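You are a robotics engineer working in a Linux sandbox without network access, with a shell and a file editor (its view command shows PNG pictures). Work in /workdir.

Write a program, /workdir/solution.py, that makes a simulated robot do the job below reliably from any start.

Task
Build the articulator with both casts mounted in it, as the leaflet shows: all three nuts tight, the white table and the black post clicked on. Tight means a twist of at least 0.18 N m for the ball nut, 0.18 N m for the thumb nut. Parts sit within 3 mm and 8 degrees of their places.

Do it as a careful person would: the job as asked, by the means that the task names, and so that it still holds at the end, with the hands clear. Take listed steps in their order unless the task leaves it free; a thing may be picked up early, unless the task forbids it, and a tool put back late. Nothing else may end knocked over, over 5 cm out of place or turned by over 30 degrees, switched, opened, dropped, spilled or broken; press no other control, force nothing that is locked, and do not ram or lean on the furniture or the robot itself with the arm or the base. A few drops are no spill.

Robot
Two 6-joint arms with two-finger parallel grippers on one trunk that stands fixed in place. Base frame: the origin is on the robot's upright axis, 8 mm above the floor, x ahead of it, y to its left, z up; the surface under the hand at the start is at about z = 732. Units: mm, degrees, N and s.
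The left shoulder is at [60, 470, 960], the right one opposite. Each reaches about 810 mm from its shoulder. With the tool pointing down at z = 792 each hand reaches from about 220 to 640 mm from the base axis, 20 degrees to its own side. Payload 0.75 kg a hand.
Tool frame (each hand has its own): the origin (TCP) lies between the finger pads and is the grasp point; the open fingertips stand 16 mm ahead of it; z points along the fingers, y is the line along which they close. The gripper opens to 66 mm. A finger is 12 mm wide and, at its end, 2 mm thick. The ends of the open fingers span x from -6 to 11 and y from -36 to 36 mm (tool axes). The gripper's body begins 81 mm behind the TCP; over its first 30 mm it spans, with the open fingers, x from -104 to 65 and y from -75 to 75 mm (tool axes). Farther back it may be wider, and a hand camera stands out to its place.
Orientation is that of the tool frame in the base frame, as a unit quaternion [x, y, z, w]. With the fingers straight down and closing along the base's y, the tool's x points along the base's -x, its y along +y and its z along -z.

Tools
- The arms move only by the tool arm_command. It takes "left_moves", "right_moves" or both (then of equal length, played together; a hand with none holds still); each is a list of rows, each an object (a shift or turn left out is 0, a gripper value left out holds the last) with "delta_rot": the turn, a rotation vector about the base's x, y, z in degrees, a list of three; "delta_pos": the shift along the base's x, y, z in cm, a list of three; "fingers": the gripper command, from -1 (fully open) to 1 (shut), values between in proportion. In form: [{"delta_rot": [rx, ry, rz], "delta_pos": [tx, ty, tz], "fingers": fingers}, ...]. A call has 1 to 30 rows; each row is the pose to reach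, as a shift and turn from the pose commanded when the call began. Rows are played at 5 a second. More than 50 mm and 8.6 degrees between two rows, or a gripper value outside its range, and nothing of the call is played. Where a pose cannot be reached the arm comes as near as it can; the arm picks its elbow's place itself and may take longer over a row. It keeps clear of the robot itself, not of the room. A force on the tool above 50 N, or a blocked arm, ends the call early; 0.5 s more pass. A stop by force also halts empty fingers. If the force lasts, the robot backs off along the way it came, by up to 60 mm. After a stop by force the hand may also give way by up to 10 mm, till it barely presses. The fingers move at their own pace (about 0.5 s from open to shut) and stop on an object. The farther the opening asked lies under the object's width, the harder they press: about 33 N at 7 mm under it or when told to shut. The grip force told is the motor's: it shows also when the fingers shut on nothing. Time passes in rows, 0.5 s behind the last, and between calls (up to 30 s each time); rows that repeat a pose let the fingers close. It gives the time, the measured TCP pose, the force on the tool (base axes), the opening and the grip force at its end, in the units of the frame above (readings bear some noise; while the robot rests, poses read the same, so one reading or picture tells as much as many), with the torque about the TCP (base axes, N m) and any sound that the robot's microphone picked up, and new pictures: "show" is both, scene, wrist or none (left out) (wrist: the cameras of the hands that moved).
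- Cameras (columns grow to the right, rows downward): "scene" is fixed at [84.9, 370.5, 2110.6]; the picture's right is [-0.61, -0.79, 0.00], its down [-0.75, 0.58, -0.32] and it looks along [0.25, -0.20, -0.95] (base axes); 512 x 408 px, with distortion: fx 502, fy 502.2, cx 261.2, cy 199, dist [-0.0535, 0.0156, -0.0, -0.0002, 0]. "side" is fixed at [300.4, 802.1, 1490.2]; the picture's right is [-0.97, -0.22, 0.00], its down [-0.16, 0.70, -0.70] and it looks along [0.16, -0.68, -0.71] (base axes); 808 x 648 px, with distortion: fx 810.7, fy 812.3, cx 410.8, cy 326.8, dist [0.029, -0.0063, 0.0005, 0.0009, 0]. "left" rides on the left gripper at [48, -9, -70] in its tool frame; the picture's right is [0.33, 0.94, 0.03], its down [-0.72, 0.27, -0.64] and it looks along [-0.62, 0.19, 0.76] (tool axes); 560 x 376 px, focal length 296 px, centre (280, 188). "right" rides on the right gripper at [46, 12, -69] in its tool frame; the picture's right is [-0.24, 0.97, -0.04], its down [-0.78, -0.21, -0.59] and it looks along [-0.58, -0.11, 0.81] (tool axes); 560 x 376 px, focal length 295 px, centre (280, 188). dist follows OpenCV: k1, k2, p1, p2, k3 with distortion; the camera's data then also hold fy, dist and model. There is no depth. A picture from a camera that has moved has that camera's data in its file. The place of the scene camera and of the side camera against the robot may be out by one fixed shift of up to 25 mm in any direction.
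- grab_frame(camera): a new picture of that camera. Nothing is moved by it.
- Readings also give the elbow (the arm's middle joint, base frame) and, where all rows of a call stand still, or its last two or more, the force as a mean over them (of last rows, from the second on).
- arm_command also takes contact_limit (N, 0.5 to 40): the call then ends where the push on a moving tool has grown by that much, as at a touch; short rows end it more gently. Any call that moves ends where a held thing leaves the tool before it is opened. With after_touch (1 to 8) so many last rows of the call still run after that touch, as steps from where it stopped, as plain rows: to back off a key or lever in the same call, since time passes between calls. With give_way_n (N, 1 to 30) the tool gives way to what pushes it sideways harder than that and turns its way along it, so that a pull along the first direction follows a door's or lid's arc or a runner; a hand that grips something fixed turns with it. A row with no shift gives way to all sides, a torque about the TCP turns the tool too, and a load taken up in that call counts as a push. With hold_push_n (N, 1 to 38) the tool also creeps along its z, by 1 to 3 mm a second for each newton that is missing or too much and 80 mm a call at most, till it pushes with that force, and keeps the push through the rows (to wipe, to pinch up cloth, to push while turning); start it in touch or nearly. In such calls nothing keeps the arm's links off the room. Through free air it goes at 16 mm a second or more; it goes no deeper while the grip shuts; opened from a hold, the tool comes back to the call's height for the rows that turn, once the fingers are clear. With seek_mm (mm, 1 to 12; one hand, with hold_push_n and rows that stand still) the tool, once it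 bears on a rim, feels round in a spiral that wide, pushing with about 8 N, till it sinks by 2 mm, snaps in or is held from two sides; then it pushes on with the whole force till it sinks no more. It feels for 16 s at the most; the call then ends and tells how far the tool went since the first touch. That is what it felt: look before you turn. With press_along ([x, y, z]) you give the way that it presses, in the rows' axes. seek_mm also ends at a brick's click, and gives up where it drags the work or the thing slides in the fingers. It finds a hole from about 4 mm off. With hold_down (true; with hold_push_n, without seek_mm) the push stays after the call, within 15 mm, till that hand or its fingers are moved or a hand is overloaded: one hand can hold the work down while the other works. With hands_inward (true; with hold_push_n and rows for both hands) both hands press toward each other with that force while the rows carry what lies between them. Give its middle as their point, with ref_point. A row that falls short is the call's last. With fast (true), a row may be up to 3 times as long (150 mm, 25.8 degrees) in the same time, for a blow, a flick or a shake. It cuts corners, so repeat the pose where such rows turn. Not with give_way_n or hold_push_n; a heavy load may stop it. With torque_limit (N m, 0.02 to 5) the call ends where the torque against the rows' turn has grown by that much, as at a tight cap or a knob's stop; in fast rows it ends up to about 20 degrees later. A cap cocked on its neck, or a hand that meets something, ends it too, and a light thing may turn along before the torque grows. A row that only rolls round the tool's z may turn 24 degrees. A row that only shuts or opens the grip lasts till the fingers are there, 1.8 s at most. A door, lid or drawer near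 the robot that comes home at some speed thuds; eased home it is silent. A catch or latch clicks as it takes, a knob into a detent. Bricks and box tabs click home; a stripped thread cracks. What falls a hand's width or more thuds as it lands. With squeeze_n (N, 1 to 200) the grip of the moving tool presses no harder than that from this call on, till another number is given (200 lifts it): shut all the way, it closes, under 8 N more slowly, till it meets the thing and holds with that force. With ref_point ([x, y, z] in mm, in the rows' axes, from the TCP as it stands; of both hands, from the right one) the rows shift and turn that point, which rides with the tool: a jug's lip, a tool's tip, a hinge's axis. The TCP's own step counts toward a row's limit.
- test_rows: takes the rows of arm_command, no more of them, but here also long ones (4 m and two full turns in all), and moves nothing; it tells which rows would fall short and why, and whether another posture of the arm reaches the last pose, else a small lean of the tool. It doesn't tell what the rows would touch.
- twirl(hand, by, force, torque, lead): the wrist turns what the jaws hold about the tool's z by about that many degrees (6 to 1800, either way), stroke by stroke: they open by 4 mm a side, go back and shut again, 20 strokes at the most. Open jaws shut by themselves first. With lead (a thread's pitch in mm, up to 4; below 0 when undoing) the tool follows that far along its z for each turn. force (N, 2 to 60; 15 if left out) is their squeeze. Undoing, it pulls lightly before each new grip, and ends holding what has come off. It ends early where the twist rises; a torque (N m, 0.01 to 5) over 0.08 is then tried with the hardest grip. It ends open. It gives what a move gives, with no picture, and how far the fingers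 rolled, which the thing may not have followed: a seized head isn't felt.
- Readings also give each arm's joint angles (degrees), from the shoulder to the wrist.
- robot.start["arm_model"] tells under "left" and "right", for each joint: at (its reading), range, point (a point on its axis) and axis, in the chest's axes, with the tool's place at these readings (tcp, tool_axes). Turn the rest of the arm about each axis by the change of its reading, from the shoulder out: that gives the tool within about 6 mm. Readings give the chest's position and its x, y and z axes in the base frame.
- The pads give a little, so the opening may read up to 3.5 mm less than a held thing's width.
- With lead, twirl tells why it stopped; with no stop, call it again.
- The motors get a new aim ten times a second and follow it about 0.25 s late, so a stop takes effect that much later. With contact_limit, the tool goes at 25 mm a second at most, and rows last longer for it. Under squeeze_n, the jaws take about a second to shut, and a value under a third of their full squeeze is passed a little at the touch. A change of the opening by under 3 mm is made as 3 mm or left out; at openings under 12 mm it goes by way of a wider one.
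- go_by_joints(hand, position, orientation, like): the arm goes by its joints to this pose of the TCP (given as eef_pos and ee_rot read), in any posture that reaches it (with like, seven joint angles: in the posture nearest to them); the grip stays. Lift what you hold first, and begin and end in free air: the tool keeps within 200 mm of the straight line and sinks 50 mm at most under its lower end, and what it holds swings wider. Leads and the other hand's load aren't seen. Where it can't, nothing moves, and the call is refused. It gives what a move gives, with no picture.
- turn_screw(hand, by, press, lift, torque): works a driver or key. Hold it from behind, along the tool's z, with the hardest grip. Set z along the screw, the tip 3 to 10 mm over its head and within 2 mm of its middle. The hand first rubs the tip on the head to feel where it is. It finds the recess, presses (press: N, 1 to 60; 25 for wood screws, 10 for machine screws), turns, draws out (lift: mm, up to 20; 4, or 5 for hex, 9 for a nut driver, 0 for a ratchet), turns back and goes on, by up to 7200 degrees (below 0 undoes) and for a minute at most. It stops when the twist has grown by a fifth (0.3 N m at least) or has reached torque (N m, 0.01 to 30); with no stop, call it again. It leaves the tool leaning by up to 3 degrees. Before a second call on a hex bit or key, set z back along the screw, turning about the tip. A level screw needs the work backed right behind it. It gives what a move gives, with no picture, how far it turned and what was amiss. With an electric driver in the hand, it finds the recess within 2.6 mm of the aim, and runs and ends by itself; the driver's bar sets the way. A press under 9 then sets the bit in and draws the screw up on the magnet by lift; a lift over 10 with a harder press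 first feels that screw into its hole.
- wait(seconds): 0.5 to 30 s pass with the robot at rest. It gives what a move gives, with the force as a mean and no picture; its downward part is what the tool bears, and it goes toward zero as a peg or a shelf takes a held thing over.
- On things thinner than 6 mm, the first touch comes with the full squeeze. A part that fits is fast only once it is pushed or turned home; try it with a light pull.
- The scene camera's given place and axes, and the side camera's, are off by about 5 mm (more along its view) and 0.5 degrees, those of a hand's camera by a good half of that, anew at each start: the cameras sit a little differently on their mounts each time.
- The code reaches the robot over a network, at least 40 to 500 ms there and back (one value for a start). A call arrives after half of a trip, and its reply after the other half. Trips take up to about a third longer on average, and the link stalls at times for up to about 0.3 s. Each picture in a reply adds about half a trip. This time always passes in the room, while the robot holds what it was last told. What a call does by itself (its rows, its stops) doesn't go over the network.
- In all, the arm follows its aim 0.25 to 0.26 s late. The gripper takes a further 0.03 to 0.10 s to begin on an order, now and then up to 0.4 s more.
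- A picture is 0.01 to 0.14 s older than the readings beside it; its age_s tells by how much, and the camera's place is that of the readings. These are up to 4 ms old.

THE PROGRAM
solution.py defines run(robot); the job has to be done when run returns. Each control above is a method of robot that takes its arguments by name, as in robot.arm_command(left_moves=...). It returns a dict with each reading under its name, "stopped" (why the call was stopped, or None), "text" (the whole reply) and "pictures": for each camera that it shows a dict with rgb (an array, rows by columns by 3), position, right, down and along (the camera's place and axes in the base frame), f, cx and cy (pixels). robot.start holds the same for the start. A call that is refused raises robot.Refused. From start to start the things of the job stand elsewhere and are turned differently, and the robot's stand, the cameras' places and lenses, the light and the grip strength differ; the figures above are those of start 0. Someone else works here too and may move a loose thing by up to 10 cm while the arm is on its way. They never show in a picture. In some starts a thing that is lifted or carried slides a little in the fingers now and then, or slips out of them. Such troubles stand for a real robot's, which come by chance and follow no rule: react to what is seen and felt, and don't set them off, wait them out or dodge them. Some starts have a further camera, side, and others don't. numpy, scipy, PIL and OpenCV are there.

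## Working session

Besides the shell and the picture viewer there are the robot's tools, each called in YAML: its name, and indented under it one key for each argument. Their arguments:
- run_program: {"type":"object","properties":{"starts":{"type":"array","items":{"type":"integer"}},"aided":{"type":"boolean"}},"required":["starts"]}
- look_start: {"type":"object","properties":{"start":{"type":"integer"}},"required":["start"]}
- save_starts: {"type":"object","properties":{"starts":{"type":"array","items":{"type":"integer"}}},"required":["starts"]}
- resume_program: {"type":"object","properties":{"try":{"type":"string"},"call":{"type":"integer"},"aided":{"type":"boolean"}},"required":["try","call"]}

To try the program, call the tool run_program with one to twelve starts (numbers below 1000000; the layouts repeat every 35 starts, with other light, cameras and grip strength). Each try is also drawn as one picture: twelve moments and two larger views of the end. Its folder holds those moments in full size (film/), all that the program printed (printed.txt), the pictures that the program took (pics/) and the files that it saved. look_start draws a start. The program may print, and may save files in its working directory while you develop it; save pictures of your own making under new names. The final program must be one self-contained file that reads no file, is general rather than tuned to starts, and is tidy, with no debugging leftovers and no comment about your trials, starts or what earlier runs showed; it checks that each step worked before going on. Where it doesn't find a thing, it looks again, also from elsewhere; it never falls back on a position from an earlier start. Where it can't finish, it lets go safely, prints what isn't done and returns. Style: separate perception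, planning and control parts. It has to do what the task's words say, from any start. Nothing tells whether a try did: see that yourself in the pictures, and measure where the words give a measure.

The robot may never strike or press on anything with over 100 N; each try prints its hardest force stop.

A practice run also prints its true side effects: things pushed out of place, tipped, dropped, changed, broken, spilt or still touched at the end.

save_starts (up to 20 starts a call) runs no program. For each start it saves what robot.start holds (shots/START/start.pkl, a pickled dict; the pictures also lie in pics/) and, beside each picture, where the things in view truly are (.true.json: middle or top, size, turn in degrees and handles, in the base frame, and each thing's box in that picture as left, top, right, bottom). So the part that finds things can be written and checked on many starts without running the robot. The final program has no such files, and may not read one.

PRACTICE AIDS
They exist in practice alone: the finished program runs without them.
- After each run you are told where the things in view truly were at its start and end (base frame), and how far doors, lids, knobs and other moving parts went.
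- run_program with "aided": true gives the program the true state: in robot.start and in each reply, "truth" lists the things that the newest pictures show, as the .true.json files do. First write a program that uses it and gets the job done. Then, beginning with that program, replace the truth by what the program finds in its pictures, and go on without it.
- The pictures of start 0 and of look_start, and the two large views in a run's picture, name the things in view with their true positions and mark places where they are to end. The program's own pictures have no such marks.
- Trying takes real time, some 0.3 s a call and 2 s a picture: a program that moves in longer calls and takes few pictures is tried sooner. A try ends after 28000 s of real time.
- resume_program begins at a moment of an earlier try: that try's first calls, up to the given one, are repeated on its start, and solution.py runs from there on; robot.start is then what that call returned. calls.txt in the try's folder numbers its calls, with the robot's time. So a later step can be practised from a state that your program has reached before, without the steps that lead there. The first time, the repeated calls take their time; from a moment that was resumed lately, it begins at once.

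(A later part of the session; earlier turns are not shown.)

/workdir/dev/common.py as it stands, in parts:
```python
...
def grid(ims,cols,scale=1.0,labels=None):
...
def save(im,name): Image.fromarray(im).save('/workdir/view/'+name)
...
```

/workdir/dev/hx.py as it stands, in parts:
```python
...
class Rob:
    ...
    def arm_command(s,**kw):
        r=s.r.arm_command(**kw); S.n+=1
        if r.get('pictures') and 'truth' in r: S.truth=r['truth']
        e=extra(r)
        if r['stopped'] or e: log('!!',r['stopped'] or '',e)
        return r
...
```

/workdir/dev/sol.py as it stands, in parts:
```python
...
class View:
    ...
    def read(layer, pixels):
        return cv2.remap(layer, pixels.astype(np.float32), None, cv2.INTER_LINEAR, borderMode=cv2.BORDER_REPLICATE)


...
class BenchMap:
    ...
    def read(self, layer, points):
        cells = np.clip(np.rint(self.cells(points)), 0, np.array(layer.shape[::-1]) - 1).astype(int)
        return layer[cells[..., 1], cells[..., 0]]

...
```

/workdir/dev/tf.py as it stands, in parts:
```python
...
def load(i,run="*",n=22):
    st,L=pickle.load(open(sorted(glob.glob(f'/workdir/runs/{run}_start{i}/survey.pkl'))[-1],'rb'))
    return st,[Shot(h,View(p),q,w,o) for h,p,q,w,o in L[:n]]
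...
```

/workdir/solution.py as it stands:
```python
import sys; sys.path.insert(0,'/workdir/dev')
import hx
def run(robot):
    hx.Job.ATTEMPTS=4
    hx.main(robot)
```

run_program:
  starts: [150,152,153,154,156,158,159,160]
  aided: true

```text
start 150: the program ran to its end; ended at 1695 s after 673 calls; force stops 0; side effects: none; picture: runs/044_start150/film.png
truly, at the start (base frame, mm): articulator frame middle [408.0, -32.0, 792.0], turned -84.0 degrees; column middle [590.0, 79.0, 776.0], turned 2.0 degrees; column middle [334.0, 215.0, 785.0], turned 42.0 degrees; cross bar middle [596.0, 176.0, 766.0], turned 83.0 degrees; black mounting plate middle [430.0, -219.0, 752.0], turned 160.0 degrees; yellow mounted cast middle [290.0, -124.0, 762.0], turned 83.0 degrees; wax bite middle [510.0, -243.0, 764.0], turned -87.0 degrees; blue mounted cast middle [379.0, -353.0, 765.0], turned 117.0 degrees; red mounting plate middle [563.0, -54.0, 758.0], turned 52.0 degrees; upper arm middle [481.0, 193.0, 771.0], turned -105.0 degrees; incisal pin middle [377.0, 166.0, 807.0], turned -82.0 degrees; ball nut middle [639.0, 173.0, 757.0], turned -156.0 degrees; ball nut middle [367.0, -173.0, 757.0], turned 60.0 degrees; pin table middle [523.0, 82.0, 751.0], turned -166.0 degrees; thumb nut middle [539.0, -3.0, 751.0], turned 83.0 degrees; prop post middle [586.0, 341.0, 751.0], turned -99.0 degrees
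truly, at the end (base frame, mm): articulator frame middle [328.0, -18.0, 792.0], turned 76.0 degrees; column middle [287.0, 45.0, 791.0], turned 24.0 degrees; column middle [263.0, -55.0, 791.0], turned -171.0 degrees; cross bar middle [275.0, -5.0, 827.0], turned 76.0 degrees; black mounting plate middle [326.0, -18.0, 767.0], turned 75.0 degrees; yellow mounted cast middle [326.0, -18.0, 786.0], turned 75.0 degrees; wax bite middle [326.0, -18.0, 805.0], turned 73.0 degrees; blue mounted cast middle [326.0, -18.0, 826.0], turned 73.0 degrees; red mounting plate middle [326.0, -18.0, 855.0], turned 74.0 degrees; upper arm middle [326.0, -18.0, 861.0], turned 77.0 degrees; incisal pin middle [377.0, -29.0, 825.0], turned -45.0 degrees; ball nut middle [287.0, 45.0, 845.0], turned 167.0 degrees; ball nut middle [263.0, -55.0, 845.0], turned -67.0 degrees; pin table middle [377.0, -30.0, 766.0], turned -177.0 degrees; thumb nut middle [326.0, -18.0, 867.0], turned -105.0 degrees; prop post middle [275.0, -6.0, 878.0], turned 152.0 degrees
Setback: the black post has been moved.
The articulator is built.

start 152: the program ran to its end; ended at 1588 s after 672 calls; force stops 0; side effects: none; picture: runs/044_start152/film.png
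truly, at the start (base frame, mm): articulator frame middle [302.0, -95.0, 794.0], turned -42.0 degrees; column middle [648.0, 145.0, 777.0], turned -110.0 degrees; column middle [545.0, -5.0, 777.0], turned 119.0 degrees; cross bar middle [591.0, 118.0, 766.0], turned -95.0 degrees; black mounting plate middle [430.0, -279.0, 752.0], turned -100.0 degrees; yellow mounted cast middle [355.0, -404.0, 763.0], turned 141.0 degrees; wax bite middle [330.0, -307.0, 764.0], turned -97.0 degrees; blue mounted cast middle [251.0, -222.0, 766.0], turned -14.0 degrees; red mounting plate middle [402.0, -476.0, 759.0], turned -8.0 degrees; upper arm middle [481.0, 146.0, 771.0], turned -98.0 degrees; incisal pin middle [327.0, 99.0, 808.0], turned -85.0 degrees; ball nut middle [342.0, 352.0, 758.0], turned -92.0 degrees; ball nut middle [477.0, 349.0, 758.0], turned 121.0 degrees; pin table middle [540.0, -84.0, 751.0], turned 14.0 degrees; thumb nut middle [522.0, 268.0, 752.0], turned 10.0 degrees; prop post middle [309.0, 165.0, 761.0], turned 78.0 degrees
truly, at the end (base frame, mm): articulator frame middle [311.0, -22.0, 794.0], turned 45.0 degrees; column middle [309.0, 54.0, 792.0], turned -89.0 degrees; column middle [235.0, -19.0, 792.0], turned 9.0 degrees; cross bar middle [272.0, 17.0, 829.0], turned 45.0 degrees; black mounting plate middle [310.0, -20.0, 768.0], turned 45.0 degrees; yellow mounted cast middle [309.0, -20.0, 788.0], turned 45.0 degrees; wax bite middle [309.0, -20.0, 807.0], turned 43.0 degrees; blue mounted cast middle [309.0, -21.0, 829.0], turned 42.0 degrees; red mounting plate middle [309.0, -20.0, 858.0], turned 43.0 degrees; upper arm middle [309.0, -20.0, 863.0], turned 45.0 degrees; incisal pin middle [347.0, -58.0, 828.0], turned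 42.0 degrees; ball nut middle [235.0, -20.0, 847.0], turned -44.0 degrees; ball nut middle [309.0, 54.0, 847.0], turned 119.0 degrees; pin table middle [348.0, -58.0, 767.0], turned -14.0 degrees; thumb nut middle [309.0, -20.0, 870.0], turned -130.0 degrees; prop post middle [272.0, 17.0, 881.0], turned 61.0 degrees
The articulator is built.

start 153: the program ran to its end; ended at 1746 s after 584 calls; force stops 0; side effects: arti cast high broken; picture: runs/044_start153/film.png
truly, at the start (base frame, mm): articulator frame middle [490.0, 10.0, 795.0], turned 147.0 degrees; column middle [502.0, 378.0, 778.0], turned 15.0 degrees; column middle [301.0, 115.0, 778.0], turned -168.0 degrees; cross bar middle [634.0, 193.0, 769.0], turned 100.0 degrees; black mounting plate middle [392.0, -212.0, 754.0], turned 65.0 degrees; yellow mounted cast middle [240.0, -218.0, 765.0], turned 149.0 degrees; wax bite middle [302.0, -115.0, 767.0], turned -81.0 degrees; blue mounted cast middle [560.0, -269.0, 767.0], turned 166.0 degrees; red mounting plate middle [333.0, -353.0, 760.0], turned 117.0 degrees; upper arm middle [506.0, 247.0, 774.0], turned -138.0 degrees; incisal pin middle [407.0, 215.0, 809.0], turned -97.0 degrees; ball nut middle [364.0, 40.0, 760.0], turned -34.0 degrees; ball nut middle [368.0, 417.0, 760.0], turned -169.0 degrees; pin table middle [647.0, 319.0, 753.0], turned -65.0 degrees; thumb nut middle [351.0, -25.0, 754.0], turned 3.0 degrees; prop post middle [297.0, 180.0, 753.0], turned -5.0 degrees
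truly, at the end (base frame, mm): articulator frame middle [404.0, 84.0, 795.0], turned 13.0 degrees; column middle [441.0, 148.0, 793.0], turned -32.0 degrees; column middle [342.0, 125.0, 793.0], turned -141.0 degrees; cross bar middle [391.0, 137.0, 829.0], turned 14.0 degrees; black mounting plate middle [403.0, 86.0, 769.0], turned -167.0 degrees; yellow mounted cast middle [403.0, 87.0, 789.0], turned 13.0 degrees; wax bite middle [403.0, 86.0, 807.0], turned 13.0 degrees; blue mounted cast middle [5912.0, -5428.0, -59981.0], turned 1.0 degrees; red mounting plate middle [333.0, -353.0, 760.0], turned 117.0 degrees; upper arm middle [506.0, 247.0, 774.0], turned -138.0 degrees; incisal pin middle [407.0, 215.0, 809.0], turned -97.0 degrees; ball nut middle [342.0, 125.0, 846.0], turned -164.0 degrees; ball nut middle [441.0, 148.0, 846.0], turned 73.0 degrees; pin table middle [415.0, 36.0, 768.0], turned -53.0 degrees; thumb nut middle [351.0, -25.0, 754.0], turned 3.0 degrees; prop post middle [297.0, 180.0, 753.0], turned -5.0 degrees
Setback: the frame is nowhere to be seen.
Setback: the blue cast does not sit right.
Setback: no hand can bring the blue cast to its place.
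Setback: no hand can bring the blue cast to its place.
Giving up: too many setbacks in one step. Not done: blue cast, red plate, upper arm, thumb nut, black post, incisal pin.

start 154: the program ran to its end; ended at 1738 s after 686 calls; force stops 0; side effects: none; picture: runs/044_start154/film.png
truly, at the start (base frame, mm): articulator frame middle [457.0, -1.0, 790.0], turned 7.0 degrees; column middle [393.0, 203.0, 783.0], turned -150.0 degrees; column middle [299.0, 238.0, 773.0], turned 74.0 degrees; cross bar middle [610.0, 257.0, 762.0], turned 96.0 degrees; black mounting plate middle [436.0, -122.0, 749.0], turned -64.0 degrees; yellow mounted cast middle [520.0, -129.0, 759.0], turned -144.0 degrees; wax bite middle [625.0, -299.0, 760.0], turned -99.0 degrees; blue mounted cast middle [586.0, 66.0, 762.0], turned 120.0 degrees; red mounting plate middle [664.0, -203.0, 755.0], turned 71.0 degrees; upper arm middle [492.0, 265.0, 767.0], turned 154.0 degrees; incisal pin middle [403.0, 165.0, 805.0], turned -108.0 degrees; ball nut middle [456.0, 405.0, 754.0], turned 163.0 degrees; ball nut middle [403.0, 387.0, 754.0], turned 43.0 degrees; pin table middle [326.0, 28.0, 748.0], turned 51.0 degrees; thumb nut middle [312.0, 154.0, 748.0], turned 172.0 degrees; prop post middle [306.0, 361.0, 748.0], turned -10.0 degrees
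truly, at the end (base frame, mm): articulator frame middle [377.0, 48.0, 790.0], turned 14.0 degrees; column middle [313.0, 89.0, 789.0], turned -77.0 degrees; column middle [415.0, 114.0, 789.0], turned -77.0 degrees; cross bar middle [364.0, 101.0, 826.0], turned -166.0 degrees; black mounting plate middle [377.0, 50.0, 764.0], turned 14.0 degrees; yellow mounted cast middle [377.0, 50.0, 784.0], turned 13.0 degrees; wax bite middle [377.0, 50.0, 803.0], turned 13.0 degrees; blue mounted cast middle [377.0, 49.0, 825.0], turned 12.0 degrees; red mounting plate middle [377.0, 49.0, 854.0], turned -169.0 degrees; upper arm middle [377.0, 49.0, 860.0], turned 14.0 degrees; incisal pin middle [390.0, -3.0, 824.0], turned 56.0 degrees; ball nut middle [415.0, 114.0, 843.0], turned 88.0 degrees; ball nut middle [313.0, 89.0, 843.0], turned 21.0 degrees; pin table middle [389.0, -2.0, 763.0], turned -85.0 degrees; thumb nut middle [377.0, 49.0, 866.0], turned 42.0 degrees; prop post middle [364.0, 101.0, 877.0], turned -173.0 degrees
Setback: the blue cast has been moved.
The articulator is built.

start 156: the program ran to its end; ended at 1771 s after 720 calls; force stops 0; side effects: none; picture: runs/044_start156/film.png
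truly, at the start (base frame, mm): articulator frame middle [424.0, -141.0, 797.0], turned -2.0 degrees; column middle [308.0, 21.0, 780.0], turned -26.0 degrees; column middle [476.0, 79.0, 780.0], turned 165.0 degrees; cross bar middle [551.0, 161.0, 766.0], turned 82.0 degrees; black mounting plate middle [269.0, -351.0, 754.0], turned 72.0 degrees; yellow mounted cast middle [324.0, -435.0, 765.0], turned -42.0 degrees; wax bite middle [299.0, -245.0, 767.0], turned -128.0 degrees; blue mounted cast middle [274.0, -148.0, 768.0], turned 44.0 degrees; red mounting plate middle [462.0, -358.0, 760.0], turned -143.0 degrees; upper arm middle [454.0, 183.0, 772.0], turned -101.0 degrees; incisal pin middle [331.0, 130.0, 812.0], turned -97.0 degrees; ball nut middle [386.0, 9.0, 759.0], turned 109.0 degrees; ball nut middle [475.0, 9.0, 759.0], turned -122.0 degrees; pin table middle [452.0, 337.0, 753.0], turned -87.0 degrees; thumb nut middle [227.0, 97.0, 753.0], turned 164.0 degrees; prop post middle [281.0, 80.0, 753.0], turned -56.0 degrees
truly, at the end (base frame, mm): articulator frame middle [379.0, -74.0, 797.0], turned 119.0 degrees; column middle [356.0, -150.0, 796.0], turned 35.0 degrees; column middle [302.0, -54.0, 796.0], turned 112.0 degrees; cross bar middle [329.0, -102.0, 834.0], turned 119.0 degrees; black mounting plate middle [378.0, -75.0, 770.0], turned 119.0 degrees; yellow mounted cast middle [378.0, -75.0, 791.0], turned 117.0 degrees; wax bite middle [378.0, -75.0, 811.0], turned 117.0 degrees; blue mounted cast middle [378.0, -75.0, 833.0], turned 118.0 degrees; red mounting plate middle [378.0, -75.0, 864.0], turned -62.0 degrees; upper arm middle [377.0, -75.0, 870.0], turned 120.0 degrees; incisal pin middle [427.0, -47.0, 832.0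], turned 180.0 degrees; ball nut middle [356.0, -150.0, 853.0], turned -107.0 degrees; ball nut middle [302.0, -54.0, 853.0], turned 31.0 degrees; pin table middle [426.0, -47.0, 769.0], turned 93.0 degrees; thumb nut middle [378.0, -75.0, 877.0], turned 129.0 degrees; prop post middle [329.0, -102.0, 888.0], turned 55.0 degrees
The articulator is built.

start 158: the program ran to its end; ended at 2029 s after 745 calls; force stops 0; side effects: none; picture: runs/044_start158/film.png
truly, at the start (base frame, mm): articulator frame middle [475.0, -108.0, 793.0], turned -96.0 degrees; column middle [369.0, 328.0, 776.0], turned 13.0 degrees; column middle [302.0, -38.0, 776.0], turned -102.0 degrees; cross bar middle [586.0, 138.0, 765.0], turned 115.0 degrees; black mounting plate middle [302.0, -327.0, 751.0], turned 179.0 degrees; yellow mounted cast middle [284.0, -131.0, 762.0], turned -23.0 degrees; wax bite middle [426.0, -280.0, 764.0], turned 58.0 degrees; blue mounted cast middle [264.0, -414.0, 764.0], turned 94.0 degrees; red mounting plate middle [468.0, -383.0, 757.0], turned -166.0 degrees; upper arm middle [459.0, 147.0, 771.0], turned -175.0 degrees; incisal pin middle [347.0, 70.0, 807.0], turned -91.0 degrees; ball nut middle [267.0, 13.0, 756.0], turned -143.0 degrees; ball nut middle [311.0, 314.0, 756.0], turned 120.0 degrees; pin table middle [458.0, 246.0, 750.0], turned -99.0 degrees; thumb nut middle [589.0, 233.0, 751.0], turned -73.0 degrees; prop post middle [324.0, 28.0, 750.0], turned -137.0 degrees
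truly, at the end (base frame, mm): articulator frame middle [406.0, -69.0, 793.0], turned 175.0 degrees; column middle [349.0, -120.0, 791.0], turned 95.0 degrees; column middle [453.0, -129.0, 791.0], turned 105.0 degrees; cross bar middle [401.0, -125.0, 828.0], turned -5.0 degrees; black mounting plate middle [406.0, -71.0, 766.0], turned 174.0 degrees; yellow mounted cast middle [406.0, -71.0, 786.0], turned 174.0 degrees; wax bite middle [406.0, -72.0, 806.0], turned 173.0 degrees; blue mounted cast middle [406.0, -71.0, 827.0], turned 173.0 degrees; red mounting plate middle [406.0, -71.0, 857.0], turned 172.0 degrees; upper arm middle [406.0, -71.0, 862.0], turned 175.0 degrees; incisal pin middle [412.0, -17.0, 826.0], turned -155.0 degrees; ball nut middle [453.0, -129.0, 846.0], turned 38.0 degrees; ball nut middle [349.0, -120.0, 846.0], turned -44.0 degrees; pin table middle [410.0, -18.0, 766.0], turned 151.0 degrees; thumb nut middle [406.0, -71.0, 869.0], turned -72.0 degrees; prop post middle [401.0, -124.0, 880.0], turned -9.0 degrees
Setback: the cross bar cannot be put in as it is held.
Setback: the cross bar cannot be put in as it is held.
Setback: the ball nut has been moved.
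The articulator is built.

start 159: the program ran to its end; ended at 1809 s after 653 calls; force stops 0; side effects: none; picture: runs/044_start159/film.png
truly, at the start (base frame, mm): articulator frame middle [381.0, -117.0, 795.0], turned 160.0 degrees; column middle [527.0, 226.0, 779.0], turned -5.0 degrees; column middle [513.0, -107.0, 779.0], turned -125.0 degrees; cross bar middle [619.0, 66.0, 768.0], turned 86.0 degrees; black mounting plate middle [305.0, -265.0, 755.0], turned -16.0 degrees; yellow mounted cast middle [643.0, -418.0, 765.0], turned -77.0 degrees; wax bite middle [404.0, -316.0, 766.0], turned -95.0 degrees; blue mounted cast middle [535.0, -487.0, 768.0], turned -125.0 degrees; red mounting plate middle [540.0, -181.0, 761.0], turned 157.0 degrees; upper arm middle [514.0, 90.0, 773.0], turned -99.0 degrees; incisal pin middle [353.0, 57.0, 809.0], turned -93.0 degrees; ball nut middle [647.0, 192.0, 760.0], turned 53.0 degrees; ball nut middle [589.0, -71.0, 760.0], turned 5.0 degrees; pin table middle [422.0, 312.0, 754.0], turned -148.0 degrees; thumb nut middle [328.0, 118.0, 764.0], turned 123.0 degrees; prop post middle [372.0, -16.0, 754.0], turned 64.0 degrees
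truly, at the end (base frame, mm): articulator frame middle [317.0, -111.0, 795.0], turned 165.0 degrees; column middle [254.0, -149.0, 794.0], turned -138.0 degrees; column middle [352.0, -176.0, 794.0], turned 115.0 degrees; cross bar middle [304.0, -163.0, 830.0], turned -15.0 degrees; black mounting plate middle [317.0, -113.0, 770.0], turned -15.0 degrees; yellow mounted cast middle [317.0, -113.0, 789.0], turned 164.0 degrees; wax bite middle [317.0, -113.0, 808.0], turned 164.0 degrees; blue mounted cast middle [317.0, -113.0, 829.0], turned 163.0 degrees; red mounting plate middle [318.0, -113.0, 857.0], turned 162.0 degrees; upper arm middle [317.0, -113.0, 863.0], turned 165.0 degrees; incisal pin middle [332.0, -61.0, 828.0], turned 45.0 degrees; ball nut middle [254.0, -150.0, 847.0], turned -25.0 degrees; ball nut middle [353.0, -176.0, 847.0], turned -112.0 degrees; pin table middle [330.0, -62.0, 769.0], turned -30.0 degrees; thumb nut middle [318.0, -113.0, 869.0], turned 114.0 degrees; prop post middle [304.0, -162.0, 880.0], turned 180.0 degrees
Setback: the black plate has been moved.
The articulator is built.

start 160: the program ran to its end; ended at 2083 s after 639 calls; force stops 0; side effects: none; picture: runs/044_start160/film.png
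truly, at the start (base frame, mm): articulator frame middle [375.0, -5.0, 787.0], turned 97.0 degrees; column middle [466.0, 157.0, 769.0], turned 149.0 degrees; column middle [320.0, 302.0, 779.0], turned -61.0 degrees; cross bar middle [493.0, 278.0, 757.0], turned 84.0 degrees; black mounting plate middle [526.0, -187.0, 744.0], turned -129.0 degrees; yellow mounted cast middle [511.0, 40.0, 755.0], turned -109.0 degrees; wax bite middle [355.0, -352.0, 756.0], turned 108.0 degrees; blue mounted cast middle [513.0, -332.0, 758.0], turned -89.0 degrees; red mounting plate middle [687.0, -180.0, 750.0], turned 69.0 degrees; upper arm middle [395.0, 255.0, 763.0], turned 37.0 degrees; incisal pin middle [333.0, 183.0, 802.0], turned -83.0 degrees; ball nut middle [255.0, 321.0, 759.0], turned -19.0 degrees; ball nut middle [331.0, 415.0, 750.0], turned -97.0 degrees; pin table middle [526.0, 395.0, 743.0], turned -140.0 degrees; thumb nut middle [396.0, 377.0, 744.0], turned 116.0 degrees; prop post middle [318.0, 134.0, 743.0], turned -178.0 degrees
truly, at the end (base frame, mm): articulator frame middle [328.0, 20.0, 787.0], turned 117.0 degrees; column middle [303.0, -55.0, 785.0], turned 128.0 degrees; column middle [253.0, 41.0, 785.0], turned -92.0 degrees; cross bar middle [278.0, -7.0, 823.0], turned -63.0 degrees; black mounting plate middle [326.0, 19.0, 760.0], turned 117.0 degrees; yellow mounted cast middle [326.0, 19.0, 780.0], turned 117.0 degrees; wax bite middle [326.0, 19.0, 800.0], turned 117.0 degrees; blue mounted cast middle [326.0, 19.0, 822.0], turned 117.0 degrees; red mounting plate middle [326.0, 19.0, 852.0], turned 117.0 degrees; upper arm middle [326.0, 18.0, 858.0], turned 117.0 degrees; incisal pin middle [375.0, 43.0, 821.0], turned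 -14.0 degrees; ball nut middle [303.0, -54.0, 842.0], turned -152.0 degrees; ball nut middle [253.0, 41.0, 842.0], turned -67.0 degrees; pin table middle [375.0, 44.0, 759.0], turned -37.0 degrees; thumb nut middle [326.0, 19.0, 865.0], turned 143.0 degrees; prop post middle [277.0, -7.0, 876.0], turned 163.0 degrees
Setback: the left arm was stopped: stopped in row 10 (left hand): the held thing left the tool; the commanded pose is now the measured one.
The articulator is built.
```

```bash
cd /workdir && N=$(grep "DUMP == blue cast" runs/044_start153/log.txt | head -1 | awk '{print $1}'); ./lg 4_start153 $N 9999 settle | head -80
```

```text
 439 look frame 1.22 bel (410.1 81.3 794.6) y13 t0 | d (-6.1 2.7 0.4) y13 t0
 439 look wax bite 0.39 bel (409.4 84 806) y12 t0.1 | d (-6.4 3 1) y12 t0 inframe (-0.3 0.8 58.4) loc (-0.1 0.5 56.7)
 439 DUMP == blue cast t 1158.8 real 1614
 439 pick right blue cast lean 0 tilt 0 q [ 21. 50. 66. 3. 65. -146.]
 442 look blue cast 0.41 bel (564.3 -272.2 767.7) y166 t0 | d (-4.3 3.2 -0.7) y166 t0
 443 look blue cast 0.34 bel (564.1 -272.4 767.7) y167 t0 | d (-4.1 3.4 -0.7) y166 t0
 446 shut 45.5 F(-1.6 -1.1 5.1) T0.02 w44.2 tip(564 -273.2 760.6)
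 447 burden 0.1 
 447 look blue cast 0.10 bel (564.3 -272.8 796.5) y167 t0.9 | d (-4.3 2.8 -0.5) y166 t0
 447 put_down
 450 look blue cast 0.13 bel (288.4 0.8 803.3) y-0 t0 | d (-6.4 3.2 0.7) y-1 t1
 451 look blue cast 0.16 bel (287 0.6 777.4) y-0 t0 | d (-6 2.4 0.6) y-1 t1
 458 lower True (0.1 0.2 -0.5) lean -0 tilt 0 F(0.4 1 5.5) T04 w44.2 tip(287.4 0.3 760.3)
 458 let_go
 461 look blue cast 0.38 bel (287.6 0.6 767.7) y-1 t0 | d (-5.6 3.4 -0.7) y0 t0
 461 pick left blue cast lean 0 tilt -0 q [-64. 47. 72. 0. 63. -64.]
 463 look blue cast 0.39 bel (287.4 0.8 767.7) y-0 t0 | d (-5.4 3.2 -0.7) y0 t0
 464 look blue cast 0.40 bel (287.4 0.9 767.6) y-0 t0 | d (-5.4 3.1 -0.6) y0 t0
 468 shut 45.5 F(5.6 -13.1 -0.1) T01 w44.5 tip(288.4 1 761.1)
 469 burden 1.5 
 469 look blue cast 0.14 bel (287.4 1.7 793.9) y0 t0.7 | d (-5.4 2.3 0.1) y0 t1
 469 insert
 469 hover
 470 look blue cast 0.13 bel (408.1 81.8 866.3) y13 t0.5 | d (-6.1 3.2 0.7) y12 t1
 470 look frame 0.71 bel (410 81.3 794.5) y13 t0 | d (-6 2.7 0.5) y13 t0
 471 look blue cast 0.14 bel (409.8 81 843.5) y13 t0.3 | d (-6.8 3 0.5) y13 t1
 471 look frame 0.66 bel (410 81.4 794.5) y13 t0 | d (-6 2.6 0.5) y13 t0
 475 lower True (0.1 -1 -0.5) lean -1 tilt -0 F(0.5 -0.8 3.9) T0 w44.5 tip(409.9 82.4 822.6)
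 475 let_go
 478 look frame 0.14 bel (410.1 81.3 794.5) y13 t0 | d (-6.1 2.7 0.5) y13 t0
 478 look blue cast -0.22 bel (409.7 83.1 828.9) y13 t0 | d (-8.7 8.9 52.1) y12 t2 inframe (-1.2 7 118.3) loc (0 0 63.8)
 479 look frame -0.12 bel (409.9 81.4 794.5) y13 t0 | d (-5.9 2.6 0.5) y13 t0
 479 search
 483 found 0 bel (409.9 81.4 794.5) y13 t0 | d (-5.9 2.6 0.5) y13 t0
 483 tour
 498 !! heard: crash
 505 found 0 bel (409.9 81.4 794.5) y13 t0 | d (-5.9 2.6 0.5) y13 t0
 505 TROUBLE the frame is nowhere to be seen
 505 recover
 505 DUMP == blue cast t 1356.2 real 1801
 505 search
 510 found 0.5414716904080814 bel (410.2 81.3 794.4) y13 t0 | d (-6.2 2.7 0.6) y13 t0
 511 look frame 0.82 bel (410.1 81.4 794.4) y13 t0 | d (-6.1 2.6 0.6) y13 t0
 511 look blue cast -0.14 bel (409.7 83.2 828.8) y13 t0 | d (5502.3 -5511.2 -60809.8) y1 t52 inframe (4300.4 -6889.5 -63302.9) loc (0 0 63.8)
 513 look frame 0.61 bel (410.1 81.2 794.4) y13 t0 | d (-6.1 2.8 0.6) y13 t0
 513 look blue cast 09 bel (409.7 83 828.8) y13 t0 | d (5502.3 -5511 -60809.8) y1 t52 inframe (4300.5 -6889.6 -63303.5) loc (0 0 63.8)
 513 TROUBLE the blue cast does not sit right
 513 recover
 518 DUMP == blue cast t 1442.6 real 1850
 518 search
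 523 suspects (284.7 144 6) (311.7 90 50) (353.7 132 135)
 528 found 0 bel (409.7 83 828.8) y13 t0 | d (5502.3 -5511 -60809.8) y1 t52
 533 found 0 bel (409.7 83 828.8) y13 t0 | d (5502.3 -5511 -60809.8) y1 t52
 538 found 0 bel (409.7 83 828.8) y13 t0 | d (5502.3 -5511 -60809.8) y1 t52
 538 tour
 560 suspects (728 -369 14) (311 -588 6) (665 -360 110)
 563 found 0.31 bel (726.5 -379.8 776.8) y87 t63.2 | d (5185.5 -5048.2 -60757.8) y1 t52
 567 found 0 bel (726.5 -379.8 776.8) y87 t63.2 | d (5185.5 -5048.2 -60757.8) y1 t52
 570 found 0.46 bel (729 -382.6 777.4) y88 t59.1 | d (5183 -5045.4 -60758.4) y1 t52
 572 look frame 1.32 bel (409.8 81.4 794.4) y13 t0 | d (-5.8 2.6 0.6) y13 t0
 572 look wax bite 0.28 bel (409 83.8 806) y12 t0.1 | d (-6 2.2 1) y13 t0 inframe (-0.5 -0.2 58.4) loc (-0.3 0.2 57)
 572 TROUBLE no hand can bring the blue cast to its place
 572 recover
 577 DUMP == blue cast t 1728.1 real 2046
 578 look frame 1.33 bel (409.9 81.4 794.3) y13 t0 | d (-5.9 2.6 0.7) y13 t0
 578 look wax bite 0.30 bel (409.1 83.8 805.9) y12 t0.2 | d (-6.1 2.2 1.1) y13 t0 inframe (-0.5 -0.2 58.4) loc (-0.2 0.1 56.9)
 578 TROUBLE no hand can bring the blue cast to its place
 578 recover
 584 END 9 real 2061
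```

```bash
cd /workdir && sed -n '474,481p' runs/044_start153/calls.txt; awk '$1>=474&&$1<=480' runs/044_start153/aims.txt; cd dev; OPENBLAS_NUM_THREADS=1 python - <<'E'
from tf import *
r='/workdir/runs/044_start153'
ims=[]
for n in (471,478,479):
    W,raw,idx,T=pickle.load(open(sorted(glob.glob(f'{r}/w{n:04d}_*.pkl'))[0],'rb')); print(n,raw[0],raw[4],[(t['centre'],t['yaw'],t.get('tilt')) for t in T if 'blue' in t['name']]); ims.append(raw[1]['rgb'])
F,p,raw,area,T=pickle.load(open(f'{r}/f0483.pkl','rb'))
for x in raw[:3]: print(x[0],x[4]); ims.append(x[1]['rgb'])
F,p,raw,area,T=pickle.load(open(f'{r}/f0505.pkl','rb')); print([(x[0][0],x[4]) for x in raw])
save(grid(ims,3,1,['471','478','479','a','b','c']),'a.png')
E
```

```text
474 1247.2 s arm_command
475 1249.2 s arm_command
476 1250.4 s arm_command
477 1252.1 s arm_command
478 1254.7 s arm_command
479 1257.6 s arm_command
480 1260.4 s arm_command
481 1267.3 s arm_command
474 1 1 -47.24 40.21 68.52 -0.43 72.68 -60.02 -47.11 40.51 69.5 -0.5 72.3 -60.5 -9.2 9.4 -1.5 -0.16 -0.25 -0.01 1.46 1247.2
475 1 1 -47.03 41.02 69.67 -0.56 70.78 -60.0 -47.11 41.19 69.9 -0.6 71.0 -60.4 0.5 -0.8 3.9 0.24 0.12 0.0 1.46 1249.2
476 1 1 -47.07 39.82 69.34 -0.61 71.09 -60.0 -47.12 41.2 69.91 -0.61 71.11 -60.4 -4.9 4.0 -1.8 -0.25 -0.21 -0.01 0.0 1250.4
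477 1 1 -47.07 39.82 69.34 -0.61 71.09 -60.0 -47.12 41.2 69.89 -0.61 71.19 -60.4 3.8 -3.7 0.0 0.21 0.21 -0.01 0.0 1252.1
478 1 1 -46.83 34.99 64.58 -0.59 79.56 -59.95 -47.08 37.73 65.9 -0.69 78.89 -60.4 0.9 -0.8 -7.1 -0.22 -0.18 0.02 0.0 1254.7
479 1 1 -40.17 44.82 48.88 -14.22 92.83 -70.7 -40.34 45.1 49.9 -13.81 92.6 -70.7 -13.4 10.9 -2.8 -0.13 -0.28 0.05 0.0 1257.6
480 1 1 -39.35 34.72 55.93 -15.01 85.92 -99.06 -39.39 37.34 56.84 -15.09 85.62 -98.9 14.4 -11.5 1.1 0.26 0.2 -0.12 0.0 1260.4
471 left 44.5 [([403.0, 84.0, 844.0], 13.0, 1)]
478 left 56.5 [([401.0, 92.0, 881.0], 12.0, 2)]
479 left 65.5 [([419.0, 94.0, 902.0], 30.0, 15)]
left 65.5
left 65.5
left 65.5
[('l', 65.5), ('l', 65.5), ('l', 65.5), ('l', 65.5), ('l', 65.5), ('l', 65.5), ('l', 65.5), ('l', 65.5), ('l', 65.5), ('l', 65.5), ('l', 65.5), ('l', 65.5), ('l', 65.5), ('r', 56.2), ('r', 56.2), ('r', 56.2), ('r', 56.2), ('r', 56.2), ('r', 56.2), ('r', 56.2), ('r', 56.2), ('r', 56.2), ('r', 56.2)]
```

View /workdir/view/a.png

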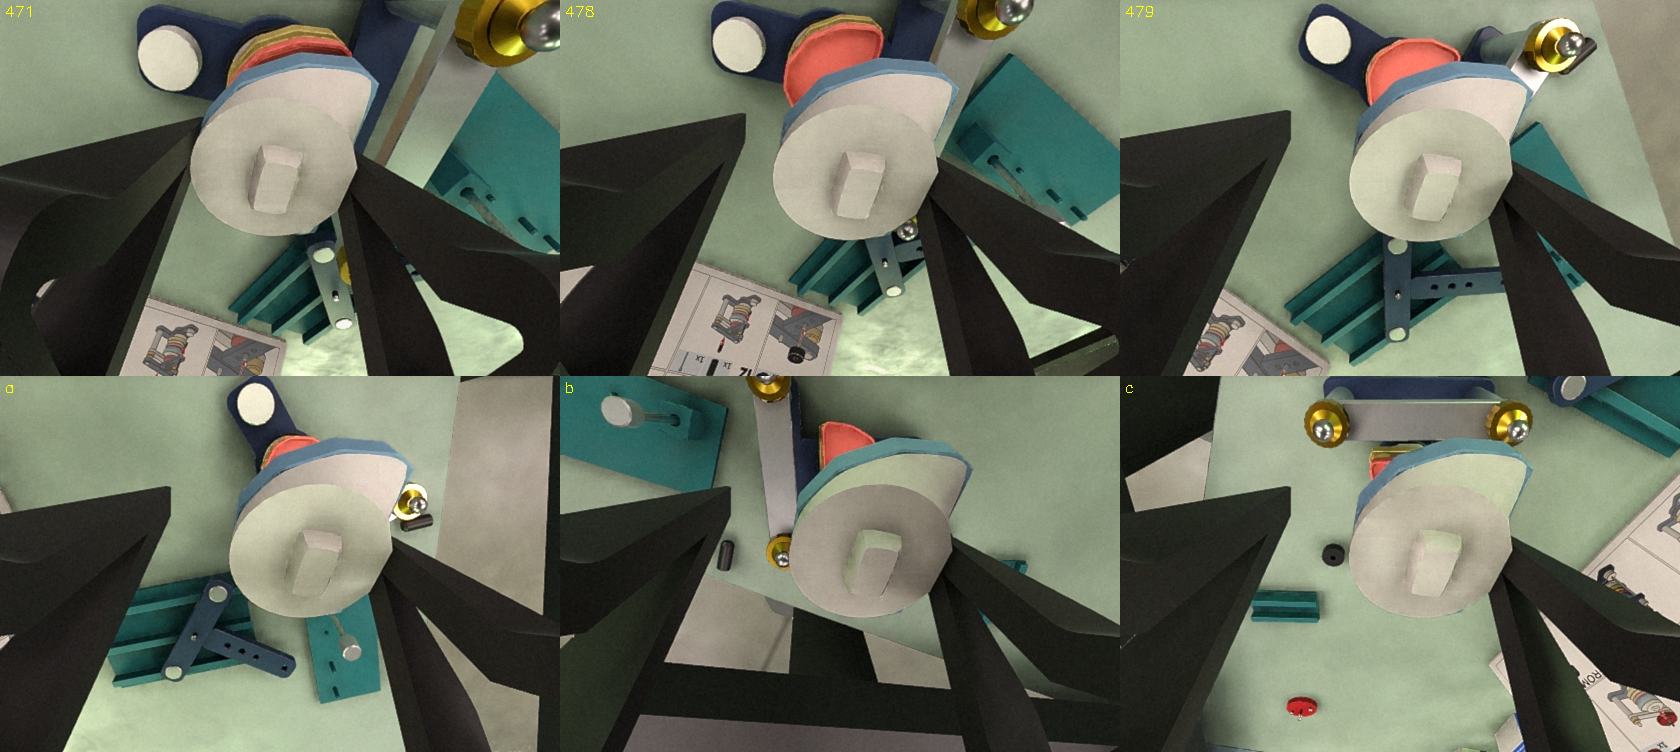

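```bash
cd /workdir && cat > dev/e_stick.py <<'E'
import numpy as np
def run(robot):
    def go(z=0,w=None,n=3,tag='',x=0,y=0,rot=(0,0,0),show='none',**k):
        rows=[dict(delta_pos=[x/10*min(1,i/n),y/10*min(1,i/n),z/10*min(1,i/n)],delta_rot=[r*min(1,i/n) for r in rot],**({} if w is None else {'fingers':1-2*w/66})) for i in range(1,n+2)]
        r=robot.arm_command(left_moves=rows,show='wrist' if tag else 'none',**k)
        if tag: print(tag,r['left_eef_pos'],r['left_gripper_width'],r['left_ft_force'],r['stopped'],[(t['centre'],t['yaw'],t.get('tilt')) for t in r.get('truth',[]) if 'blue' in t['name']])
    exec(open('/workdir/dev/mode.txt').read())
E
cp dev/e_stick.py solution.py; cat > dev/mode.txt <<'E'
go(tag='start',n=1)
go(w=56.5,n=1,tag='open',squeeze_n=200)
go(z=30,tag='up')
go(w=0,n=1,tag='shut')
go(z=-33,tag='down')
go(w=56.5,n=1,tag='open')
go(z=33,tag='up')
go(w=48,n=1,tag='narrow')
go(z=-45,n=6,tag='press')
go(z=-10,tag='press')
go(z=-10,tag='press')
go(z=30,tag='relax')
go(w=56.5,n=1,tag='open')
go(z=35,tag='up')
E
```

```text
(no output)
```

resume_program:
  try: "044_start153"
  call: 476
  aided: true

```text
start 153: the program ran to its end; ended at 1274 s after 14 calls; force stops 0; side effects: none; picture: runs/045_start153/film.png
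truly, at the start (base frame, mm): articulator frame middle [490.0, 10.0, 795.0], turned 147.0 degrees; column middle [502.0, 378.0, 778.0], turned 15.0 degrees; column middle [301.0, 115.0, 778.0], turned -168.0 degrees; cross bar middle [634.0, 193.0, 769.0], turned 100.0 degrees; black mounting plate middle [392.0, -212.0, 754.0], turned 65.0 degrees; yellow mounted cast middle [240.0, -218.0, 765.0], turned 149.0 degrees; wax bite middle [302.0, -115.0, 767.0], turned -81.0 degrees; blue mounted cast middle [560.0, -269.0, 767.0], turned 166.0 degrees; red mounting plate middle [333.0, -353.0, 760.0], turned 117.0 degrees; upper arm middle [506.0, 247.0, 774.0], turned -138.0 degrees; incisal pin middle [407.0, 215.0, 809.0], turned -97.0 degrees; ball nut middle [364.0, 40.0, 760.0], turned -34.0 degrees; ball nut middle [368.0, 417.0, 760.0], turned -169.0 degrees; pin table middle [647.0, 319.0, 753.0], turned -65.0 degrees; thumb nut middle [351.0, -25.0, 754.0], turned 3.0 degrees; prop post middle [297.0, 180.0, 753.0], turned -5.0 degrees
truly, at the end (base frame, mm): articulator frame middle [404.0, 86.0, 795.0], turned 13.0 degrees; column middle [441.0, 150.0, 793.0], turned -32.0 degrees; column middle [341.0, 126.0, 793.0], turned -141.0 degrees; cross bar middle [391.0, 138.0, 829.0], turned 14.0 degrees; black mounting plate middle [403.0, 88.0, 769.0], turned -167.0 degrees; yellow mounted cast middle [403.0, 88.0, 789.0], turned 12.0 degrees; wax bite middle [403.0, 89.0, 807.0], turned 12.0 degrees; blue mounted cast middle [403.0, 88.0, 829.0], turned 13.0 degrees; red mounting plate middle [333.0, -353.0, 760.0], turned 117.0 degrees; upper arm middle [506.0, 247.0, 774.0], turned -138.0 degrees; incisal pin middle [407.0, 215.0, 809.0], turned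 -97.0 degrees; ball nut middle [342.0, 127.0, 846.0], turned -164.0 degrees; ball nut middle [441.0, 150.0, 846.0], turned 73.0 degrees; pin table middle [415.0, 37.0, 768.0], turned -53.0 degrees; thumb nut middle [351.0, -25.0, 754.0], turned 3.0 degrees; prop post middle [297.0, 180.0, 753.0], turned -5.0 degrees
start [408.8, 91.8, 838.8] 44.5 [-4.5, 4.1, -1.2] None [([403.0, 85.0, 829.0], 13.0, 1)]
open [408.8, 91.8, 838.9] 56.5 [3.2, -4.4, 0.8] None [([402.0, 91.0, 830.0], 13.0, 3)]
up [407.0, 93.6, 853.1] 56.5 [0.4, -0.5, -5.9] None [([400.0, 93.0, 844.0], 13.0, 1)]
shut [407.1, 92.6, 855.9] 44.4 [-0.9, 0.4, -5.7] None [([401.0, 87.0, 847.0], 13.0, 1)]
down [410.9, 89.0, 846.8] 44.4 [1.6, -1.5, 2.8] None [([405.0, 82.0, 838.0], 13.0, 3)]
open [410.8, 89.0, 846.6] 56.4 [1.9, -2.9, 0.6] None [([404.0, 88.0, 837.0], 13.0, 3)]
up [406.6, 92.9, 853.7] 56.4 [-0.4, -0.1, -6.2] None [([399.0, 93.0, 845.0], 13.0, 2)]
narrow [407.4, 92.6, 855.4] 48.4 [-1.2, 0.3, -5.8] None [([401.0, 88.0, 847.0], 13.0, 2)]
press [410.9, 88.7, 837.9] 48.6 [-0.1, -1.1, 6.5] None [([405.0, 84.0, 830.0], 13.0, 6)]
press [411.1, 89.2, 826.8] 48.4 [-3.0, 3.2, 4.3] None [([404.0, 84.0, 829.0], 12.0, 0)]
press [411.3, 89.3, 816.6] 48.4 [0.7, -1.2, 3.7] None [([405.0, 85.0, 829.0], 13.0, 0)]
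relax [405.9, 94.8, 820.4] 48.4 [0.9, 0.3, -5.4] None [([403.0, 88.0, 829.0], 12.0, 2)]
open [405.9, 94.4, 820.7] 55.9 [4.9, -5.8, 1.2] None [([403.0, 89.0, 830.0], 13.0, 2)]
up [406.6, 92.8, 854.2] 56.4 [0.6, -0.3, -6.2] None [([403.0, 88.0, 829.0], 13.0, 0)]
```

```bash
cd /workdir && sed -n 1,94p src/5_world.py | grep -n "class Part" -A22; N=$(grep "DUMP == cross bar" runs/044_start158/log.txt | head -1 | awk '{print $1}'); M=$(grep "DUMP == ball nut" runs/044_start158/log.txt | head -1 | awk '{print $1}'); W=130 ./lg 4_start158 $N $M "settle\|burden\|let_go\|hover" | head -60
```

```text
22:class Part(Link):
23-    """A thing of the job, with its believed place."""
24-
25-    def __init__(self, belief, kind):
26-        super().__init__(belief, None, np.eye(4), np.zeros(6))
27-        self.kind, self.shape, self.clicked_on = kind, kind.shape, False
28-
29-    @property
30-    def known(self):
31-        return self.parent.known if isinstance(self.parent, Part) else self.parent is not None
32-
33-    def lose(self):
34-        """From now on its place is unknown. It keeps the one where it was last."""
35-        self.local, self.parent = self.place(), None
36-
37-
38-@dataclass
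39-class Shot:
40-    """A hand camera's picture with the posture it was taken in."""
41-
42-    side: str
43-    view: View
44-    joints: np.ndarray
 92 look frame 0.43 bel (413.7 -75.4 791.2) y179 t0 | d (1.3 3.4 1.8) y-180 t0
 92 look column 0.24 bel (360.5 -129.9 789.8) y90 t0.2 | d (2.5 2.9 1.2) y101 t0 inframe (52.7 53.9 15.2) loc (53.4 53.9 15.1)
 92 DUMP == cross bar t 308 real 539
 92 pick left cross bar lean 39 tilt -11 q [-18. 57. 62. -48. 57. 75.]
 93 look cross bar 0.37 bel (585.3 134.6 764.6) y114 t0.3 | d (0.7 3.4 0.4) y115 t0
 94 look cross bar 0.33 bel (585.3 134.6 764.6) y114 t0.3 | d (0.7 3.4 0.4) y115 t0
 99 shut 21.2 F(15.5 -4.5 -4) T-0.13 w20.6 tip(578 148.9 766)
 100 look cross bar 0.15 bel (582.6 133 791.4) y108 t6.7 | d (-0.6 3 0.6) y108 t7
 100 insert
 102 look cross bar 0.17 bel (408.9 -110.7 883.5) y180 t0.9 | d (3.1 1.7 0.5) y179 t1
 102 look frame 0.32 bel (413.8 -75.2 791.3) y179 t0 | d (1.2 3.2 1.7) y-180 t0
 102 TROUBLE the cross bar cannot be put in as it is held
 102 recover
 103 put_down
 106 look cross bar 0.20 bel (520 374.5 785.4) y60 t0.2 | d (-3 3.5 1.6) y60 t0
 107 look cross bar 0.17 bel (518.9 374.6 758.7) y60 t0.2 | d (-2.9 3.4 1.3) y60 t0
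 112 lower True (0.6 -0.8 -1.1) lean 39 tilt -4 F(-12.6 -1.8 5.7) T0.06 w20.6 tip(529.1 389.5 747.3)
 115 look cross bar 0.39 bel (520.8 374.5 747.9) y60 t0 | d (-2.8 2.5 0.1) y60 t0
 115 DUMP == cross bar t 365.7 real 592
 115 pick left cross bar lean 45 tilt -7 q [ -33. 41. 104. 66. 52. -145.]
 117 look cross bar 0.39 bel (520.8 374.2 747.9) y60 t0 | d (-2.8 2.8 0.1) y60 t0
 118 look cross bar 0.30 bel (520.9 374.3 747.9) y60 t0 | d (-2.9 2.7 0.1) y60 t0
 124 shut 21.2 F(-6.3 2.7 7.9) T0.16 w20.6 tip(509.2 351.6 748.1)
 125 look cross bar 04 bel (523.2 374.5 776.5) y60 t0.2 | d (2.8 3.5 1.5) y53 t7
 125 insert
 126 look cross bar 0.07 bel (416.2 -134.4 877.7) y-6 t5.8 | d (0.8 1.4 1.3) y-7 t6
 126 look frame 0.11 bel (413.9 -75 791.4) y179 t0 | d (1.1 3 1.6) y-180 t0
 126 TROUBLE the cross bar cannot be put in as it is held
 126 recover
 127 put_down
 128 look cross bar 0.08 bel (521.4 378 782.2) y90 t1.5 | d (-1.4 3 -0.2) y89 t1
 129 look cross bar 0.05 bel (520.3 378.8 755.4) y90 t0.3 | d (-1.3 2.2 0.6) y89 t1
 136 lower True (2.1 0.6 0.3) lean 45 tilt -1 F(-8.8 5 5.3) T0.1 w20.4 tip(522.8 346.7 747.3)
 139 look cross bar 0.26 bel (523.4 376 747.9) y90 t0 | d (-1.4 3 0.1) y89 t0
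 139 DUMP == cross bar t 422.8 real 642
 139 search
 143 suspects (524.4 341 6) (524.4 428 6) (353.4 206 110)
 147 found 0.57 bel (524.2 375.3 747.4) y89 t0.4 | d (-2.2 3.7 0.6) y89 t0
 147 pick left cross bar lean -31 tilt 12 q [-28. 44. 89. 40. 58. 37.]
 148 look cross bar 0.12 bel (524.2 375.6 747.5) y89 t0.1 | d (-2.2 3.4 0.5) y89 t0
 149 look cross bar 0.14 bel (524.1 375.6 747.6) y89 t0.1 | d (-2.1 3.4 0.4) y89 t0
 155 shut 21.2 F(4.8 -1.9 -0.2) T-0.14 w20.7 tip(523.9 346.3 749.4)
 156 look cross bar 0.12 bel (525.1 376.6 777.5) y87 t1.3 | d (-2.1 3.4 -0.5) y87 t2
 156 insert
 157 look cross bar 0.09 bel (414.2 -129.8 879.8) y-1 t0.7 | d (1.8 1.8 0.2) y-1 t3
 157 look frame 0.22 bel (413.6 -75.2 791.4) y179 t0 | d (1.4 3.2 1.6) y-180 t0
 158 look cross bar 0.07 bel (412.9 -130 848.7) y-0 t0.3 | d (1.1 1 0.3) y-1 t2
 158 look frame 0.16 bel (413.6 -75.1 791.4) y179 t0 | d (1.4 3.1 1.6) y-180 t0
 164 look cross bar 0.07 bel (412.6 -135.8 833.4) y-6 t4.3 | d (2.4 5.8 7.6) y-2 t10
 164 wiggle F(0.3 -7 6.8) T0.18 w20.2 tip(382.5 -131.4 837.2)
 165 wiggled F(-6.2 2 3.5) T0.17 w20.2 tip(370.3 -124.1 833.6)
 167 look cross bar 0.02 bel (404.6 -122.6 835.4) y-1 t1.6 | d (2.4 4.6 7.6) y1 t8
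 168 lower False (-10.8 9.2 23.2) lean -29 tilt 9 F(-0.9 1.5 -5.1) T09 w20.2 tip(371.9 -119.1 855.2)
 169 look cross bar 0.06 bel (405.8 -112.8 852.6) y-1 t0.7 | d (2.2 4.8 6.4) y1 t6
 169 look frame 0.15 bel (404.4 -72.5 791.4) y174 t0 | d (1.6 2.5 1.6) y175 t0
 177 look cross bar 0.07 bel (398.1 -129.1 835.3) y-7 t0.6 | d (2.9 4.1 5.7) y-5 t4
 178 lower True (0.1 -1.3 -2.4) lean -29 tilt 8 F(9 -21.8 -2.3) T0.1 w20.1 tip(369.1 -124.1 829.9)
 181 look frame 0.08 bel (404.3 -72.6 791.3) y174 t0 | d (1.7 2.6 1.7) y175 t0
 181 look cross bar 0.09 bel (399 -129.6 824.1) y-5 t6.4 | d (2 3.6 3.9) y-5 t0 inframe (0.1 55.1 80.5) loc (-0.9 56.6 77.3)
 184 look frame 0.36 bel (404.5 -72.5 791.4) y174 t0 | d (1.5 2.5 1.6) y175 t0
```

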